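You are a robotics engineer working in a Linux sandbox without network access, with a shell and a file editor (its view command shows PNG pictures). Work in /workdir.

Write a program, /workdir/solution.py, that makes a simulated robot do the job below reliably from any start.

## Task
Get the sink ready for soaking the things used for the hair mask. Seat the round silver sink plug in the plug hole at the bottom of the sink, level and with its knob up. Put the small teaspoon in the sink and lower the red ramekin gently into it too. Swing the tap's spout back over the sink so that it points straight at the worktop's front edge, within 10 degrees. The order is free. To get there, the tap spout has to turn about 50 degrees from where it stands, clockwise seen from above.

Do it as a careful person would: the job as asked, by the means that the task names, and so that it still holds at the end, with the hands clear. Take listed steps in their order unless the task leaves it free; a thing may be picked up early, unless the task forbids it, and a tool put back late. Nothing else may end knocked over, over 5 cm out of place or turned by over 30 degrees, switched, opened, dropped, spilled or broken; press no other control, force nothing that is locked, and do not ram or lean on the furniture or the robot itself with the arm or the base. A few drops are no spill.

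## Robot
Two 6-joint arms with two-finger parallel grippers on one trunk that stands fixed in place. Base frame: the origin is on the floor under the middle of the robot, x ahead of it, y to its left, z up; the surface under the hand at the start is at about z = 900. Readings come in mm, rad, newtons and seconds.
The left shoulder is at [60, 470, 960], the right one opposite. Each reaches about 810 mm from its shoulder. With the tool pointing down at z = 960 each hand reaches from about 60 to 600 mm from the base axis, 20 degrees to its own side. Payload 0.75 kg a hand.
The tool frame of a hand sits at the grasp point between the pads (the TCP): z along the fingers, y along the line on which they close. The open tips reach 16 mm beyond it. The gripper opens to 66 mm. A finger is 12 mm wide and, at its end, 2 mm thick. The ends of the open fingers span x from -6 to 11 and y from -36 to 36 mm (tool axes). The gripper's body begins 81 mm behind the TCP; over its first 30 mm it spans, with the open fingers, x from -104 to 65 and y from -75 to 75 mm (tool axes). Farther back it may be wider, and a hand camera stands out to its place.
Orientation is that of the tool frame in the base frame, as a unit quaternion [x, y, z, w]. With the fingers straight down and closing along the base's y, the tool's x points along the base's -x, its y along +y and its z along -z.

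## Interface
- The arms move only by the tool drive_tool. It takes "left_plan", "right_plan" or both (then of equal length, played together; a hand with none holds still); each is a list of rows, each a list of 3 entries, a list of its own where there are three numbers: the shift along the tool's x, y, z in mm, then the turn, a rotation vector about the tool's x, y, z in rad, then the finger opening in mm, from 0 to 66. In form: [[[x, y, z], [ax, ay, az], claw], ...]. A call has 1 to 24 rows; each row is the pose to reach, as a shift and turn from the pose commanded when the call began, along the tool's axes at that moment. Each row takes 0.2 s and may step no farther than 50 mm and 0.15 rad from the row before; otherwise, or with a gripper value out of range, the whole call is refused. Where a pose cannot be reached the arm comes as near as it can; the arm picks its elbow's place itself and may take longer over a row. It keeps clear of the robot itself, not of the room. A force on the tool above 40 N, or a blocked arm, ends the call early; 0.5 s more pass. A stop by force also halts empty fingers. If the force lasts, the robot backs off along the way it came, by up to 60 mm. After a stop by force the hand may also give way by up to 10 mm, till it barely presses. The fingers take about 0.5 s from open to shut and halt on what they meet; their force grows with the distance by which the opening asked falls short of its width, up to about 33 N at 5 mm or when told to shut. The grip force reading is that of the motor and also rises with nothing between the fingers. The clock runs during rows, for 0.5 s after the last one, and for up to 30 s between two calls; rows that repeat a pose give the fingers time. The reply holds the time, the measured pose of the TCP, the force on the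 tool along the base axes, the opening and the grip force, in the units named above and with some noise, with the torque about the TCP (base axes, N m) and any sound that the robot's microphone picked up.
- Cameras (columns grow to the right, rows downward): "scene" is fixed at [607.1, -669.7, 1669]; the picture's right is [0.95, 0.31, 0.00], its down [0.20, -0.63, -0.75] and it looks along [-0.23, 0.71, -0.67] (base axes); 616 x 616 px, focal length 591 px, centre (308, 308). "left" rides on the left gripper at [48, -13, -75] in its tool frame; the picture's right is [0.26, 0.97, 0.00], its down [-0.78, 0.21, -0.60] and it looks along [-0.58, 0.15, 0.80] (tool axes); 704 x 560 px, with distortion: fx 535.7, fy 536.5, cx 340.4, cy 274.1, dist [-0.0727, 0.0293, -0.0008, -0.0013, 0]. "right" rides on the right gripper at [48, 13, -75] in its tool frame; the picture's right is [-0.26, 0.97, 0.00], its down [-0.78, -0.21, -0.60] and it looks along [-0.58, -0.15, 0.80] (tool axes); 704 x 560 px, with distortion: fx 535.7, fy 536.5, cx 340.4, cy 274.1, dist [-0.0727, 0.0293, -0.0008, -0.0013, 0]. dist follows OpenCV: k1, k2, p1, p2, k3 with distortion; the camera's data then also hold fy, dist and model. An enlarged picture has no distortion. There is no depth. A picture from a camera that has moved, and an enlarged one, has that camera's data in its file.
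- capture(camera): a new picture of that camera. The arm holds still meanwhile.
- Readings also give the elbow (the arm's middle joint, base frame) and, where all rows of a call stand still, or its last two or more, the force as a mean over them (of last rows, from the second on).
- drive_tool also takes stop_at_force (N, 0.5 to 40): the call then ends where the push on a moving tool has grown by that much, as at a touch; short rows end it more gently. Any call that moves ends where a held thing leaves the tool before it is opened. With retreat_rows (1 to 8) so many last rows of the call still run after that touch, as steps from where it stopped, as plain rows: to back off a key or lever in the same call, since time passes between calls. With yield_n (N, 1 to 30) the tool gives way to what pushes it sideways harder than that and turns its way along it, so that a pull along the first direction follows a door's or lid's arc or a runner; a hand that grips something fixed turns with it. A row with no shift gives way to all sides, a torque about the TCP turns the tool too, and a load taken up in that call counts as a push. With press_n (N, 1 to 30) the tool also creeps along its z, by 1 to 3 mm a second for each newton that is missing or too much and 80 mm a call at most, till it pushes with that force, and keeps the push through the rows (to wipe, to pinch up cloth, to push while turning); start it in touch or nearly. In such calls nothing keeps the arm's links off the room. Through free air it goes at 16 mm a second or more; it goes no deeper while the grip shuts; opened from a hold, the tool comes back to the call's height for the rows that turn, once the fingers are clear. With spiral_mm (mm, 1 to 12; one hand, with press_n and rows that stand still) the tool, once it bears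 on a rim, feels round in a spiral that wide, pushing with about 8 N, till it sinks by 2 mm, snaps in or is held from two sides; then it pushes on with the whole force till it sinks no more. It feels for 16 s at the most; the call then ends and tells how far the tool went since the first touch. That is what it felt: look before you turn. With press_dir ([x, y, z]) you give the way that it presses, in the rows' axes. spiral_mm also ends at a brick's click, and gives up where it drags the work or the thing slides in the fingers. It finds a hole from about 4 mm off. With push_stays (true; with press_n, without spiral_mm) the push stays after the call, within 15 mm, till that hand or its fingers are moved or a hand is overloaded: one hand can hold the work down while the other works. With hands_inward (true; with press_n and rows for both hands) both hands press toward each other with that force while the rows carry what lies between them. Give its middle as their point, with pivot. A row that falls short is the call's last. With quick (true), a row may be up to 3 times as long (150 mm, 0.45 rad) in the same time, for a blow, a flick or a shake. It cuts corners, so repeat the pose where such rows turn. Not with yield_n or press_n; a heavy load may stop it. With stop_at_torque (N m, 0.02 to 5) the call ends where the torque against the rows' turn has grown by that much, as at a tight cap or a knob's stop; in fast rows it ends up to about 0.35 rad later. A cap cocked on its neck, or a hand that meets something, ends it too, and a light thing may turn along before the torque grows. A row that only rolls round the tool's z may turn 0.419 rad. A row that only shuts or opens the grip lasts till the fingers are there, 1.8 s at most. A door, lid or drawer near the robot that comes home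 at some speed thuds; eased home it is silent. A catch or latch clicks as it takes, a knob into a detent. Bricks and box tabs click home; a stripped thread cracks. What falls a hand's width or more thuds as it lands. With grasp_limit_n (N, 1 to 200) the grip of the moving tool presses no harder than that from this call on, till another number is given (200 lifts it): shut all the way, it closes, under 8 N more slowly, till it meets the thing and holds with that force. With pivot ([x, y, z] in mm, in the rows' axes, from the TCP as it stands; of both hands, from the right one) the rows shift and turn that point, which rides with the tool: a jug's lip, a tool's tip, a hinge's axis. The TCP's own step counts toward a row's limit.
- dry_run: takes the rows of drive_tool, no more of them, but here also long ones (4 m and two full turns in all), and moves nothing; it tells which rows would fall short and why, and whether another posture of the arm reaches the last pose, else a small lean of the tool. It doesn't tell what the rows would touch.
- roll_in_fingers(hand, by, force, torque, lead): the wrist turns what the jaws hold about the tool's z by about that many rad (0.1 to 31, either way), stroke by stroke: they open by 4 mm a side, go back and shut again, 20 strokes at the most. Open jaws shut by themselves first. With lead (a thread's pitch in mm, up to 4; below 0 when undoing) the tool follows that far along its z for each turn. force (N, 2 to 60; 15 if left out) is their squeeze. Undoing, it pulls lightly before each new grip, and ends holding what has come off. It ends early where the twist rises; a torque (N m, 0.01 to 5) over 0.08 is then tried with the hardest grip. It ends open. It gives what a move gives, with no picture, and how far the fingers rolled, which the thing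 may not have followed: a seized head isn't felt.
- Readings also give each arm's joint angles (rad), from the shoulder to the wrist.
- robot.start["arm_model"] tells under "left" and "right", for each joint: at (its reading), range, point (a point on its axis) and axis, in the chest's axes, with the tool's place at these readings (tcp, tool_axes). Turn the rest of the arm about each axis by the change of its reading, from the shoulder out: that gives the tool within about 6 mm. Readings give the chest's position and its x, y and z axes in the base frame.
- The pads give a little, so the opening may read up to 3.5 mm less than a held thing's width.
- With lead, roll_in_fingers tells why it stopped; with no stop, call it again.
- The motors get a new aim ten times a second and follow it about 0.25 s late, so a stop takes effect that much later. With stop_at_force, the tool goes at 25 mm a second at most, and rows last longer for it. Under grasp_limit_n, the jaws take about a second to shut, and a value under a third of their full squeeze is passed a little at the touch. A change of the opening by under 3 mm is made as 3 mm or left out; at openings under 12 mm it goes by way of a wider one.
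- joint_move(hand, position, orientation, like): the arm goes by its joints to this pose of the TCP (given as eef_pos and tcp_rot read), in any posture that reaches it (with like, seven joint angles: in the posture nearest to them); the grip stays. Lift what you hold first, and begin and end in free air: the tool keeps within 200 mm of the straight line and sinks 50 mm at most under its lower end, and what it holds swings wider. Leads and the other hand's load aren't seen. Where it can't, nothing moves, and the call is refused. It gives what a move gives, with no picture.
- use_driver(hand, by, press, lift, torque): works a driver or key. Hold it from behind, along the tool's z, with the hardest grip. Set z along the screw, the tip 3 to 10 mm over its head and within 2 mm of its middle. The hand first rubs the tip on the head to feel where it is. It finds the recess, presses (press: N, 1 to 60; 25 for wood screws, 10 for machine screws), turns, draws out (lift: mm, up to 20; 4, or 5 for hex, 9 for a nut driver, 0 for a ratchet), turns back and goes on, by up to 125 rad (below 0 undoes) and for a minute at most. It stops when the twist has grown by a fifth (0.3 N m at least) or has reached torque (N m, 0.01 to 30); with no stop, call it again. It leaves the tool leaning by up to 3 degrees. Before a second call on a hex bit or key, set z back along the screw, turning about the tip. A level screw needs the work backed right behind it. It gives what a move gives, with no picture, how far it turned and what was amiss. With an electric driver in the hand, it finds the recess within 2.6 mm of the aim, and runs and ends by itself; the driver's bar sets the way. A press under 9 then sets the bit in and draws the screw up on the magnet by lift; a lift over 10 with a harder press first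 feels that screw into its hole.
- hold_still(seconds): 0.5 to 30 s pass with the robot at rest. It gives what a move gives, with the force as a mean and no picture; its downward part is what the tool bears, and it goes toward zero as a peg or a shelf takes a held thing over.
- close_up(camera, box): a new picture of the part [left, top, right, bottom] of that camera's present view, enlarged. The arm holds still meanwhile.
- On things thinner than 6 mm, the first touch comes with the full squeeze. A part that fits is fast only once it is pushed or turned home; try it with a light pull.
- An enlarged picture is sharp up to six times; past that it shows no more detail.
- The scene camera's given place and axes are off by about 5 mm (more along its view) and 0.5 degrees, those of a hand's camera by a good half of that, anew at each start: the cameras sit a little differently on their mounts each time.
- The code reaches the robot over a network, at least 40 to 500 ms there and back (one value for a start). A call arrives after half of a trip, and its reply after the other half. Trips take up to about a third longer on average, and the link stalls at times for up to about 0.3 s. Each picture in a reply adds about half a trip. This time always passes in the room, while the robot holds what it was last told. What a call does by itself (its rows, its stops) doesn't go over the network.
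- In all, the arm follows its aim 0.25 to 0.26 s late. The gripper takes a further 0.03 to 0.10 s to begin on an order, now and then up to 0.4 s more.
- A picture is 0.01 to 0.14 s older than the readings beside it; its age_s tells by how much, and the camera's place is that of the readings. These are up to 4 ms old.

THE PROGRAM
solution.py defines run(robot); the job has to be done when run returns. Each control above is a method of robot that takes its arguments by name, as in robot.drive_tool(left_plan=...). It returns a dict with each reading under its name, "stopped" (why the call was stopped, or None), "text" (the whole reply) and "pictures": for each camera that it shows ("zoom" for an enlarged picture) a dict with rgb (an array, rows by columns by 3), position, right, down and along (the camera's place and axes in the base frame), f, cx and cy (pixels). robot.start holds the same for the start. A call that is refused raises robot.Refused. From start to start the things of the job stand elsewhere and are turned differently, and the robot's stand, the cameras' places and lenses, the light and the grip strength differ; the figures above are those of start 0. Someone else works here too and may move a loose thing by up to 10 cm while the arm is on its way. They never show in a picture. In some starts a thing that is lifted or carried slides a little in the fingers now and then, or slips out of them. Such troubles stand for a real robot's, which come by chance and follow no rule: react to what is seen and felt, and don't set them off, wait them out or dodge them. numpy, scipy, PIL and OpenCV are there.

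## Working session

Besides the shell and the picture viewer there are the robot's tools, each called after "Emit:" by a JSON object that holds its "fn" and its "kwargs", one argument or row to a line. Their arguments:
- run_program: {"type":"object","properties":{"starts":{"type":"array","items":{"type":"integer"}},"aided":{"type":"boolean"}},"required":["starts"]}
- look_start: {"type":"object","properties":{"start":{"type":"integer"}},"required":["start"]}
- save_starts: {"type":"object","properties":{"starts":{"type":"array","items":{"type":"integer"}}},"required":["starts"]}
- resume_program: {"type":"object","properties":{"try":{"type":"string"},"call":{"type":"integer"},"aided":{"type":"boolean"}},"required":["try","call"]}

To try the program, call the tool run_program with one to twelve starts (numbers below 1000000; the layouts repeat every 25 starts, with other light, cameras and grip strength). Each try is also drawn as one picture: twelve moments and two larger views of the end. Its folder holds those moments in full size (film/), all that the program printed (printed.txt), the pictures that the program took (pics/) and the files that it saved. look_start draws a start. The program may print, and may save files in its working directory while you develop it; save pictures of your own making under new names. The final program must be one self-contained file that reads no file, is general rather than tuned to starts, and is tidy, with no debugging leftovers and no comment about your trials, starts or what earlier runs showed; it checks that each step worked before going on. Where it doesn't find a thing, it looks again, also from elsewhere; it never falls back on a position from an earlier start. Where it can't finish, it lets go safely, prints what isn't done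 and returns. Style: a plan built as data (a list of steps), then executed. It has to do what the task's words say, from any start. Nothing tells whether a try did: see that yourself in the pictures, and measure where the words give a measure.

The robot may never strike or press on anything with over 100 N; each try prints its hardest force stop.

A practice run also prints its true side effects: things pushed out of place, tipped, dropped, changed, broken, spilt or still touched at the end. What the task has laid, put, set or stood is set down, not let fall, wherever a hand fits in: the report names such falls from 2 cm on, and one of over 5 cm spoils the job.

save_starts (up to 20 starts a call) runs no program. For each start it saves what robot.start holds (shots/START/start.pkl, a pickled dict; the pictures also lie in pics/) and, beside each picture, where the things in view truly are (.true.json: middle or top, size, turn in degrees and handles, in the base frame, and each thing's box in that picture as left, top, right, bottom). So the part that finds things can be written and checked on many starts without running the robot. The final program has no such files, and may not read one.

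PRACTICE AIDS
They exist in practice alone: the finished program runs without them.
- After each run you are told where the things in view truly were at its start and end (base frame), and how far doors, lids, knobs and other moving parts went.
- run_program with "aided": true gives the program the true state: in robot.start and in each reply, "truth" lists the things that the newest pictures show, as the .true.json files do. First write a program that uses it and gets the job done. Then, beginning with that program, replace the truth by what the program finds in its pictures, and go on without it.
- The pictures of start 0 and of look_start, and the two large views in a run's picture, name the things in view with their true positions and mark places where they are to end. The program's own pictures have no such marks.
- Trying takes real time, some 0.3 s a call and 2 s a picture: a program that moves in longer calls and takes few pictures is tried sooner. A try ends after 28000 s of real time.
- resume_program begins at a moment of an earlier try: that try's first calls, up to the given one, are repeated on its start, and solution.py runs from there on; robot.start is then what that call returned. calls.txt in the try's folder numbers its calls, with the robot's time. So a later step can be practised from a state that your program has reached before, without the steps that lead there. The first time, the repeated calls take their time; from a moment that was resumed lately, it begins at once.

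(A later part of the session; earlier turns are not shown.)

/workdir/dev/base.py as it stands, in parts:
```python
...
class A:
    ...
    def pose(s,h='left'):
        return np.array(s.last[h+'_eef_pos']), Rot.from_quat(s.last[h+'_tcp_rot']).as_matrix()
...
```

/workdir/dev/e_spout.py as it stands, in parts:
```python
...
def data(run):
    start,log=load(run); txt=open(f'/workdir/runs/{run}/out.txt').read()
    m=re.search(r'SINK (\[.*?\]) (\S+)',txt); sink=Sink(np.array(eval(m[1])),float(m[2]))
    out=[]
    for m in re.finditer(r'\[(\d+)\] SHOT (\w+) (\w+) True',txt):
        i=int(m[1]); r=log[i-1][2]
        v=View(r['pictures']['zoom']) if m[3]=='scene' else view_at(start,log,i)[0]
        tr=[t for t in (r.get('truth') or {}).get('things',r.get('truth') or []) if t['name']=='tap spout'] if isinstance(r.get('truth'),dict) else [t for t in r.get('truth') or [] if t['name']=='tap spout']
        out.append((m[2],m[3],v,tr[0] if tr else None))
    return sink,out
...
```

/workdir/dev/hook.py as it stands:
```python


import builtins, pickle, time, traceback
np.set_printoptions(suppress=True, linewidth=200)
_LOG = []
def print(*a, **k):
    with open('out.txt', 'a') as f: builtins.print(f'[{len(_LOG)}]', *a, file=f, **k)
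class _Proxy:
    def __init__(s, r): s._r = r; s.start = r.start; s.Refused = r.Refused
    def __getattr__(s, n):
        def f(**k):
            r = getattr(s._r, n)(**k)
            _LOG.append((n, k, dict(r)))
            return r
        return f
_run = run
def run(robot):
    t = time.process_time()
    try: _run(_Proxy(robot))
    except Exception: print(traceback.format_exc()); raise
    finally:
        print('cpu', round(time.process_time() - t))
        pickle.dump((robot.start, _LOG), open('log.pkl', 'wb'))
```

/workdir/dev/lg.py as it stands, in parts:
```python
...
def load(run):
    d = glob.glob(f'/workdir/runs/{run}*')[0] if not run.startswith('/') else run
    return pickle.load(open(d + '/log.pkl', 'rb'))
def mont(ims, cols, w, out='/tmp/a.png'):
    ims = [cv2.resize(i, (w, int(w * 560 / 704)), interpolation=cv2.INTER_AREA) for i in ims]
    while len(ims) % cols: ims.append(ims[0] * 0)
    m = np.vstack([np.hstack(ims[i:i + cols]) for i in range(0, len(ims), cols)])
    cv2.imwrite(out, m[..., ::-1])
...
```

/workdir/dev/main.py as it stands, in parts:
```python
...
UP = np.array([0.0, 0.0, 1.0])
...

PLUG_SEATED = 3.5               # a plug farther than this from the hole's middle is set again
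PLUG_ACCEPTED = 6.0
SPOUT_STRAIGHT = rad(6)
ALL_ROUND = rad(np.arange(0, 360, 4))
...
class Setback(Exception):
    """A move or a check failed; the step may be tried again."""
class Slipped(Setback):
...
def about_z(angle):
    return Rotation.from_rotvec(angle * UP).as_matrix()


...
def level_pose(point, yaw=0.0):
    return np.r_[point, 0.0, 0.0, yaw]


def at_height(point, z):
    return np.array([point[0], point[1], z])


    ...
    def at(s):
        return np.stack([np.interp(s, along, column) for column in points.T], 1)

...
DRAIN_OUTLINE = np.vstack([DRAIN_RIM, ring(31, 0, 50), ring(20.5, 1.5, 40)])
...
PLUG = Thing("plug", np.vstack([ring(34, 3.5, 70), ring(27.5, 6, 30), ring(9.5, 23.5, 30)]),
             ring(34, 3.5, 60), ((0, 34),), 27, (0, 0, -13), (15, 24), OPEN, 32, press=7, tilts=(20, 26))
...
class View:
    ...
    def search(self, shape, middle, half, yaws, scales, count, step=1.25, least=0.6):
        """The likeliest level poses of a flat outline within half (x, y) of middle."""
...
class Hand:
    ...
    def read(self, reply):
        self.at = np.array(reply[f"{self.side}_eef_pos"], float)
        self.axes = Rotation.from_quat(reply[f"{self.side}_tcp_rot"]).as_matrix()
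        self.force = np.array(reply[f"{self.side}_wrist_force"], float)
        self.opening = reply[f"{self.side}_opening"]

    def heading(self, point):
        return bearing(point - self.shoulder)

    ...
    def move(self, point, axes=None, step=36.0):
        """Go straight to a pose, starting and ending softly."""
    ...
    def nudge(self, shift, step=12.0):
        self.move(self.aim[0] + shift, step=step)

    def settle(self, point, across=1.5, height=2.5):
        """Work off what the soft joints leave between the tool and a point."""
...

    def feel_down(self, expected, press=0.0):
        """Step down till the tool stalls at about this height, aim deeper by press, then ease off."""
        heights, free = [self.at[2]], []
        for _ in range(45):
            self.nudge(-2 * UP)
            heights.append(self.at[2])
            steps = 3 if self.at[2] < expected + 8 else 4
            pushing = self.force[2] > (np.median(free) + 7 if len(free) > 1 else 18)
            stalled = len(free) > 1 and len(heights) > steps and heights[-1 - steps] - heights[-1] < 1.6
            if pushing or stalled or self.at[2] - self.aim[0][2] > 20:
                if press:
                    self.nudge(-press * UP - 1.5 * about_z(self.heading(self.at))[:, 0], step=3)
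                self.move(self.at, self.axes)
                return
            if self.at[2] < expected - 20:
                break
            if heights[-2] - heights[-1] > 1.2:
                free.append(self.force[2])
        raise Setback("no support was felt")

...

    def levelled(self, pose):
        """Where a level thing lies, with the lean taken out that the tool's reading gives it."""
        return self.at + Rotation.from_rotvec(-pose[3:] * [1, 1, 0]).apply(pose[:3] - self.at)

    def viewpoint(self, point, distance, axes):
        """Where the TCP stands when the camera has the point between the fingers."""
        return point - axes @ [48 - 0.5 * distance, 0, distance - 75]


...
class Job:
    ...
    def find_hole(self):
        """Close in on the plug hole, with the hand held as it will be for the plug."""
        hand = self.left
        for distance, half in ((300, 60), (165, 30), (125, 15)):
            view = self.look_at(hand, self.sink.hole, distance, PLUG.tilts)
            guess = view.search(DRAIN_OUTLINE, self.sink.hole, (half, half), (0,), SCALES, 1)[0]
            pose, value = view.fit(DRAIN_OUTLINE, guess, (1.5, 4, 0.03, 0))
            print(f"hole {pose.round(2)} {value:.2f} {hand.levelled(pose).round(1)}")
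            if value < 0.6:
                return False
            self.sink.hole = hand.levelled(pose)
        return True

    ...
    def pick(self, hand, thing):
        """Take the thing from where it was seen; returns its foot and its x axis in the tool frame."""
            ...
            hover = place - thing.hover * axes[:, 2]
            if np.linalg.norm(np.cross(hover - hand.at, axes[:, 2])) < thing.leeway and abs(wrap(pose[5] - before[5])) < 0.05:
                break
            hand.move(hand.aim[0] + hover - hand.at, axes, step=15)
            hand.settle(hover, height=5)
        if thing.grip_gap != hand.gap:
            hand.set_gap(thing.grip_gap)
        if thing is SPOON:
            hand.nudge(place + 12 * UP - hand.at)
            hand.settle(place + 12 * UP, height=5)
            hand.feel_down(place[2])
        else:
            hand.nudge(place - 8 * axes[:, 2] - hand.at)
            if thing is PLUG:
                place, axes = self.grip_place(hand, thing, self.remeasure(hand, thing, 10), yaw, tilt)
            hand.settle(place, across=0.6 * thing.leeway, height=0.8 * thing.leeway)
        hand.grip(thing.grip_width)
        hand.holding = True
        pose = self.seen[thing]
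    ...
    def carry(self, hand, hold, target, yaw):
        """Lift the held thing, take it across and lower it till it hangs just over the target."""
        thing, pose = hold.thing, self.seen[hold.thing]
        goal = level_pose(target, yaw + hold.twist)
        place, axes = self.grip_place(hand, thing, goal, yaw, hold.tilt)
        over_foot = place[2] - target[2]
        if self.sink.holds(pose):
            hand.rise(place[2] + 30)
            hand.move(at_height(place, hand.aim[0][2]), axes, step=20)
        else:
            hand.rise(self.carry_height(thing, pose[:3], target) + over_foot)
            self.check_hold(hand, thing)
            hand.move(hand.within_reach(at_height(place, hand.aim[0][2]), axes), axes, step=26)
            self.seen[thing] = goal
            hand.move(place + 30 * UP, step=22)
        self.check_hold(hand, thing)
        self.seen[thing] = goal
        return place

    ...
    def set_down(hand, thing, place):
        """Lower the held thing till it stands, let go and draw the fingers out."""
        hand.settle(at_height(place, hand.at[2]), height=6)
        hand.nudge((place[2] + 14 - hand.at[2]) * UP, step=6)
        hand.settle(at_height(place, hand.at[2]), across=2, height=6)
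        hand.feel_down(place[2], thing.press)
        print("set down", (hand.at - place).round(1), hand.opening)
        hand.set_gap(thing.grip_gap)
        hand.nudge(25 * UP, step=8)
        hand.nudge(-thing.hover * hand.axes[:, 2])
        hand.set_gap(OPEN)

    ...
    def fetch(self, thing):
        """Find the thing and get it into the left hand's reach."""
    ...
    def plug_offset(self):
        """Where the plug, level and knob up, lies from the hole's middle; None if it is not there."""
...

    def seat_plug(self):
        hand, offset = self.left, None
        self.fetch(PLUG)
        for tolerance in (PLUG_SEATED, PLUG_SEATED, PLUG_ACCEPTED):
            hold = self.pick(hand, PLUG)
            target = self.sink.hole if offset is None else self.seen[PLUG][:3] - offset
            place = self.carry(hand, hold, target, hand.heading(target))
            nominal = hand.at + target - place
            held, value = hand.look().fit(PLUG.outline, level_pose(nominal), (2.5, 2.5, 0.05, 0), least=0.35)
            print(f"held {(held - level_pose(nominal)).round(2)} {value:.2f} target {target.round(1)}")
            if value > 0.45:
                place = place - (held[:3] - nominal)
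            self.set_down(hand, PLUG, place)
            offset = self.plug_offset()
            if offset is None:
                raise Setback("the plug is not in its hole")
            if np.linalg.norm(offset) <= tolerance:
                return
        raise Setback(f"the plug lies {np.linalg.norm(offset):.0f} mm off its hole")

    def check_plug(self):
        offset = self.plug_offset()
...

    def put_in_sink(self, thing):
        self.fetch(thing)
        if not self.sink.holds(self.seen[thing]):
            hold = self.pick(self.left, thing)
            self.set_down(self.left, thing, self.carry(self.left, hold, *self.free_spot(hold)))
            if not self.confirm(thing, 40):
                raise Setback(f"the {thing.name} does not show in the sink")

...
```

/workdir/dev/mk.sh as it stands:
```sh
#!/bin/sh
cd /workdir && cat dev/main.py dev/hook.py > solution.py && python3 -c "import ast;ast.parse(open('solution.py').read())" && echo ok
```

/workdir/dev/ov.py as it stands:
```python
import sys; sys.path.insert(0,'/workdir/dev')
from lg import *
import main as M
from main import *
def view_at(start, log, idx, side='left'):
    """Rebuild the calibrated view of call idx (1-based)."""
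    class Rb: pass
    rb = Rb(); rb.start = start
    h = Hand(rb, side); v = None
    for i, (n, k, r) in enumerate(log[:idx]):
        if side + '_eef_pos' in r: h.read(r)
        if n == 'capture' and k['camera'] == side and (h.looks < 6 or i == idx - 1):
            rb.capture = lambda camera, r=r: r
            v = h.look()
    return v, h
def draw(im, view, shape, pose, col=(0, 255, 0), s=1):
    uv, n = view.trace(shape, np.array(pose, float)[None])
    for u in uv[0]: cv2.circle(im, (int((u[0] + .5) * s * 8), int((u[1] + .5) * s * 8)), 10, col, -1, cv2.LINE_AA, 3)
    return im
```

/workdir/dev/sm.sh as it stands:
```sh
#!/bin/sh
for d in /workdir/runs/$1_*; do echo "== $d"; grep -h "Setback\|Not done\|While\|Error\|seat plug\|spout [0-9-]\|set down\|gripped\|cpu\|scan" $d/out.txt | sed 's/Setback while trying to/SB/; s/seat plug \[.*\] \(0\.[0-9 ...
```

```bash
cd /workdir && cat > /tmp/n5.py <<'E'
import sys,re,glob,os; sys.path.insert(0,'/workdir/dev')
from ov import *
ims=[]
for run,i in (('017_start11',36),('017_start11',225),('017_start14',35),('017_start15',37),('017_start8',39),('017_start10',41)):
    start,log=load(run); txt=open(f'/workdir/runs/{run}/out.txt').read()
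    ms=list(re.finditer(r'\[(\d+)\] held \[(.*?)\] \S+ target \[(.*?)\]',txt)); m=min(ms,key=lambda m:abs(int(m[1])-i)); i=int(m[1])
    v,h=view_at(start,log,i); im=v.rgb.copy()
    t=np.array([float(x) for x in m[3].split()])
    draw(im,v,DRAIN_OUTLINE,level_pose(t))
    cv2.putText(im,run+' '+str(i),(5,30),0,1,(255,255,0),2); ims.append(im)
mont(ims,3,640)
E
python3 /tmp/n5.py
```

```text
(no output)
```

View /tmp/a.png

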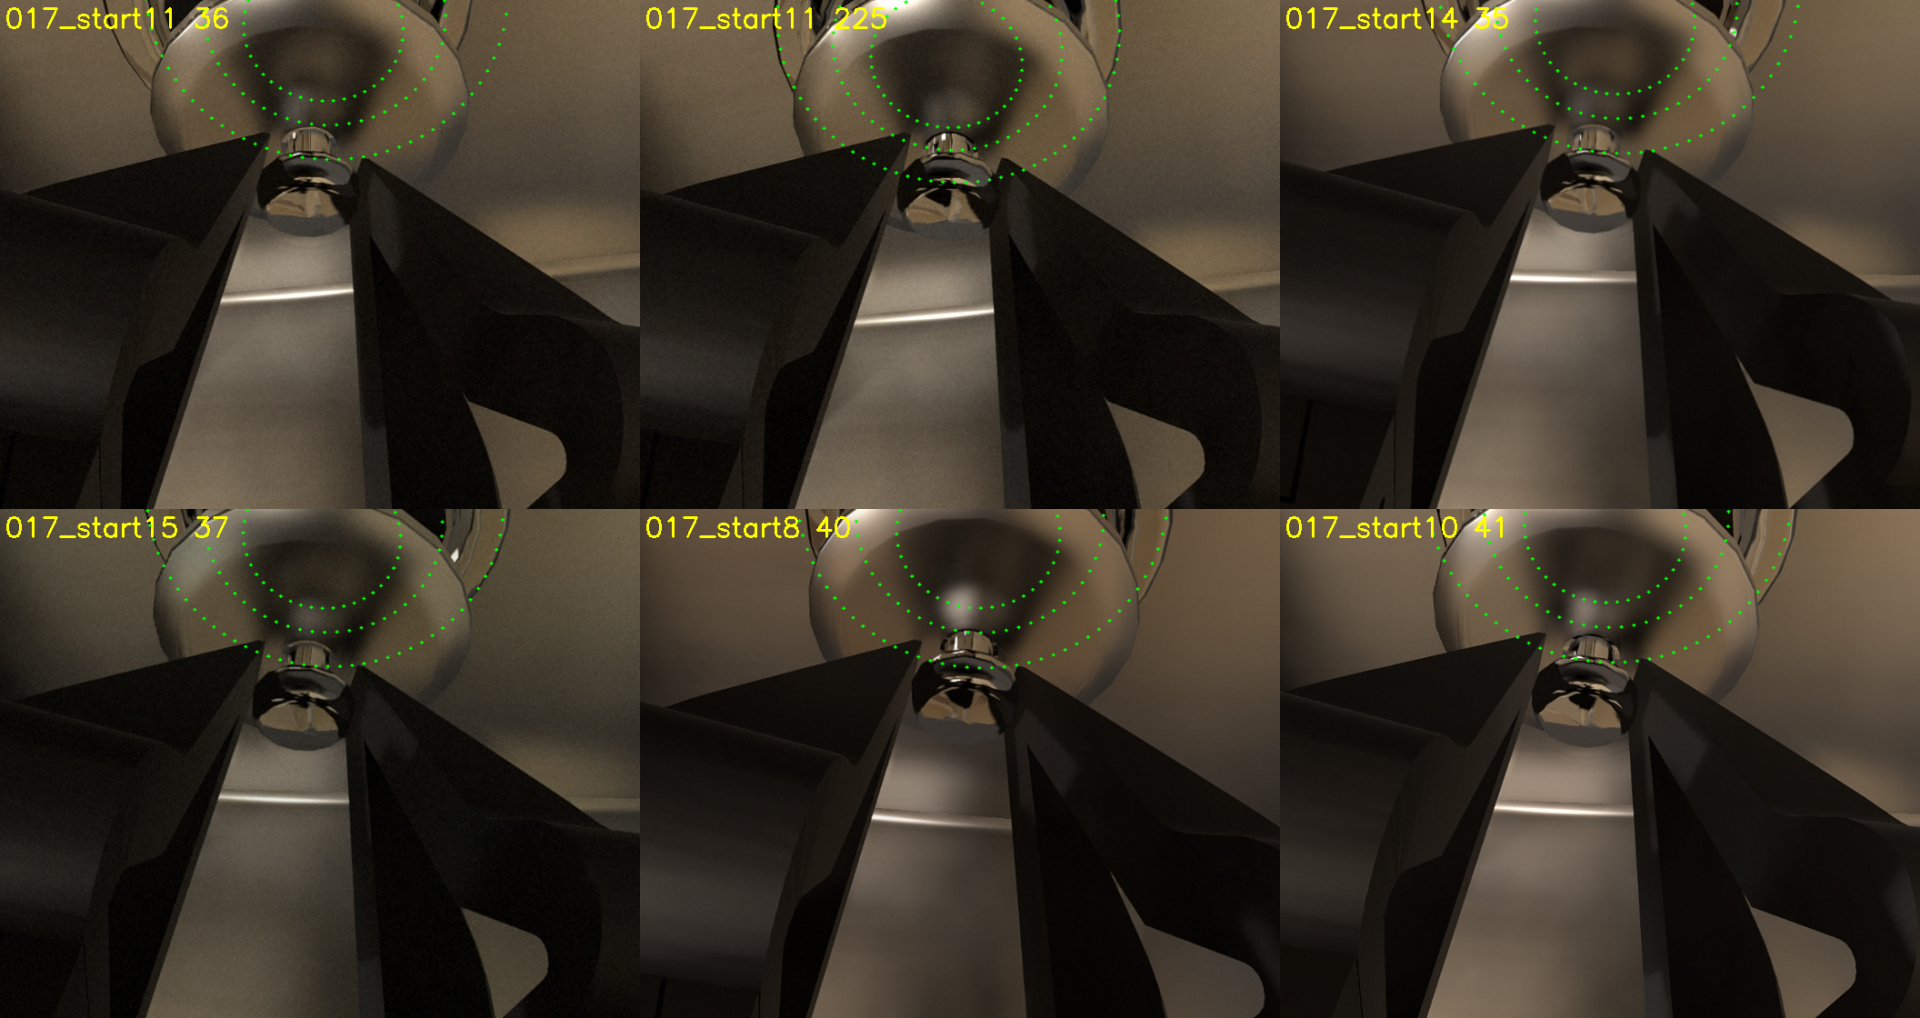

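```bash
cd /workdir && cat > /tmp/n6.py <<'E'
import re,glob,os,numpy as np
np.set_printoptions(suppress=True,precision=2,linewidth=200)
f=lambda s:np.array([float(x) for x in s.split()])
R=[]
for d in sorted(glob.glob('/workdir/runs/01[2478]_*')):
    t=open(d+'/out.txt').read()
    h=re.findall(r'hole \[(.*?)\] \S+ \[(.*?)\]',t)[-1]; raw,lev=f(h[0]),f(h[1])
    held=f(re.search(r'held \[(.*?)\]',t)[1]); sd=f(re.search(r'set down \[(.*?)\]',t)[1]); res=f(re.search(r'rim \[(.*?)\]',t)[1])
    print(os.path.basename(d),'tilt',raw[3:5],'lev-raw',(lev-raw[:3])[:2],'held',held[:2],'sd',sd[:2],'res',res[:2])
    R.append(np.r_[(lev-raw[:3])[:2],held[:2],sd[:2],res[:2]])
R=np.array(R)
for k in (0,1):
    A=np.c_[R[:,k],R[:,2+k],R[:,4+k],np.ones(len(R))]; y=R[:,6+k]
    c=np.linalg.lstsq(A,y,rcond=None)[0]; print('xy'[k],'mean',y.mean().round(2),'sd',y.std().round(2),'coef lev,held,sd,1',c,'resid',(y-A@c).std().round(2))
    for nm,z in (('no lev',y-R[:,k]),('no held',y+R[:,2+k]),('neither',y-R[:,k]+R[:,2+k])): print('   ',nm,z.mean().round(2),z.std().round(2))
E
python3 /tmp/n6.py
```

```text
012_start0 tilt [ 0.03 -0.02] lev-raw [-0.81 -1.03] held [1.11 0.12] sd [0.8 0.7] res [ 0.5 -1.5]
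012_start18 tilt [ 0.01 -0.01] lev-raw [-0.52 -0.48] held [1.83 0.51] sd [0.8 0.7] res [0.5 0. ]
012_start28 tilt [-0.03 -0.06] lev-raw [-2.44  1.05] held [-1.7  -0.83] sd [2.3 0.1] res [1.5 3. ]
014_start1 tilt [ 0.02 -0.02] lev-raw [-1.04 -0.7 ] held [ 1.88 -0.48] sd [1.9 0.1] res [ 0.  -0.5]
014_start2 tilt [0.02 0.  ] lev-raw [ 0.13 -1.05] held [1.12 0.69] sd [2.4 0.4] res [ 1. -1.]
014_start4 tilt [0.03 0.01] lev-raw [ 0.63 -1.16] held [ 0.98 -0.24] sd [ 3.7 -0.3] res [ 2.  -2.5]
014_start5 tilt [-0.02 -0.04] lev-raw [-1.64  0.89] held [ 0.48 -0.52] sd [ 3.9 -0.8] res [1. 1.]
014_start6 tilt [ 0.   -0.06] lev-raw [-2.32 -0.07] held [-0.75  0.84] sd [ 1.4 -0.3] res [ 0.5 -2. ]
014_start7 tilt [-0.04 -0.03] lev-raw [-1.22  1.77] held [-0.2 -0.7] sd [ 2.3 -1.6] res [1.5 2.5]
017_start10 tilt [ 0.01 -0.03] lev-raw [-1.31 -0.37] held [ 1.22 -0.11] sd [ 2.1 -0.1] res [-0.5 -1. ]
017_start11 tilt [-0.06  0.02] lev-raw [0.63 2.43] held [ 0.67 -2.15] sd [2.4 0.1] res [2.5 6. ]
017_start12 tilt [0.03 0.02] lev-raw [ 1.09 -1.16] held [ 1.44 -0.26] sd [1.7 0.3] res [ 1.5 -1.5]
017_start14 tilt [-0.02  0.04] lev-raw [1.54 0.83] held [ 2.   -1.03] sd [2.3 0.2] res [3.5 3. ]
017_start15 tilt [0.01 0.02] lev-raw [ 0.79 -0.49] held [ 0.14 -0.87] sd [ 2.9 -0.2] res [4. 0.]
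017_start16 tilt [-0.04 -0.01] lev-raw [-0.54  1.63] held [ 0.39 -1.19] sd [2.7 0.4] res [1. 3.]
017_start8 tilt [ 0.01 -0.05] lev-raw [-2.14 -0.57] held [-0.64  0.47] sd [1.9 0.5] res [ 1.5 -1.5]
017_start9 tilt [-0.02 -0.03] lev-raw [-1.21  0.99] held [-1.23  0.16] sd [1.7 0. ] res [0.5 1. ]
x mean 1.32 sd 1.14 coef lev,held,sd,1 [ 0.93 -0.65  0.25  1.67] resid 0.65
    no lev 1.93 1.02
    no held 1.84 1.56
    neither 2.45 0.74
y mean 0.47 sd 2.26 coef lev,held,sd,1 [ 1.55 -1.02  0.85 -0.1 ] resid 0.54
    no lev 0.32 1.32
    no held 0.14 1.7
    neither -0.01 0.82
```

```bash
cd /workdir && python3 - <<'E'
s=open('dev/main.py').read()
a=s.index('    def levelled(self, pose):'); b=s.index('    def viewpoint(self')
s=s[:a]+s[b:]
s=s.replace('''            print(f"hole {pose.round(2)} {value:.2f} {hand.levelled(pose).round(1)}")''','''            print(f"hole {pose.round(2)} {value:.2f}")''')
s=s.replace("self.sink.hole = hand.levelled(pose)","self.sink.hole = pose[:3]")
s=s.replace('''    def feel_down(self, expected''','''    def steer_down(self, point):
        """Sink to a point in small steps, steering against the drift of the soft joints."""
        for _ in range(25):
            error = point - self.at
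            if error[2] > -1.5 or self.force[2] > 15:
                return
            self.nudge(at_height(0.6 * error, max(error[2], -4)))

    def feel_down(self, expected''')
s=s.replace('''            hand.nudge(place + 12 * UP - hand.at)
            hand.settle(place + 12 * UP, height=5)
''','''            hand.steer_down(place + 12 * UP)
''')
s=s.replace('''        hand.settle(at_height(place, hand.at[2]), height=6)
        hand.nudge((place[2] + 14 - hand.at[2]) * UP, step=6)
        hand.settle(at_height(place, hand.at[2]), across=2, height=6)
''','''        hand.steer_down(place + 12 * UP)
        print("steered", (hand.at - place).round(1))
''')
s=s.replace("hand.move(place + 30 * UP, step=22)","hand.move(place + 36 * UP, step=22)")
a=s.index('    def seat_plug(self):'); b=s.index('    def put_in_sink(')
s=s[:a]+'''    def seat_plug(self):
        hand, hole = self.left, self.sink.hole
        self.fetch(PLUG)
        yaw = hand.heading(hole)
        target = hole - PLUG_CREEP * about_z(yaw)[:, 0]
        for _ in range(3):
            self.set_down(hand, PLUG, self.carry(hand, self.pick(hand, PLUG), target, yaw))
            offset = self.plug_offset()
            if offset is None:
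                raise Setback("the plug is not in its hole")
            if np.linalg.norm(offset) <= PLUG_SEATED:
                return
            target = target - offset / 2
        raise Setback(f"the plug lies {np.linalg.norm(offset):.0f} mm off its hole")

    def check_plug(self):
        offset = self.plug_offset()
        if offset is None or np.linalg.norm(offset) > PLUG_SEATED + 1:
            self.seat_plug()

'''+s[b:]
s=s.replace('''PLUG_SEATED = 3.5               # a plug farther than this from the hole's middle is set again
PLUG_ACCEPTED = 6.0
''','''PLUG_SEATED = 4.5               # a plug farther than this from the hole's middle is set again
PLUG_CREEP = 2.4                # how far the soft wrist carries the plug outward while pressing it down
''')
open('dev/main.py','w').write(s)
E
dev/mk.sh; sed -i 's/\\|gripped/\\|gripped\\|steered/' dev/sm.sh
```

```text
ok
```

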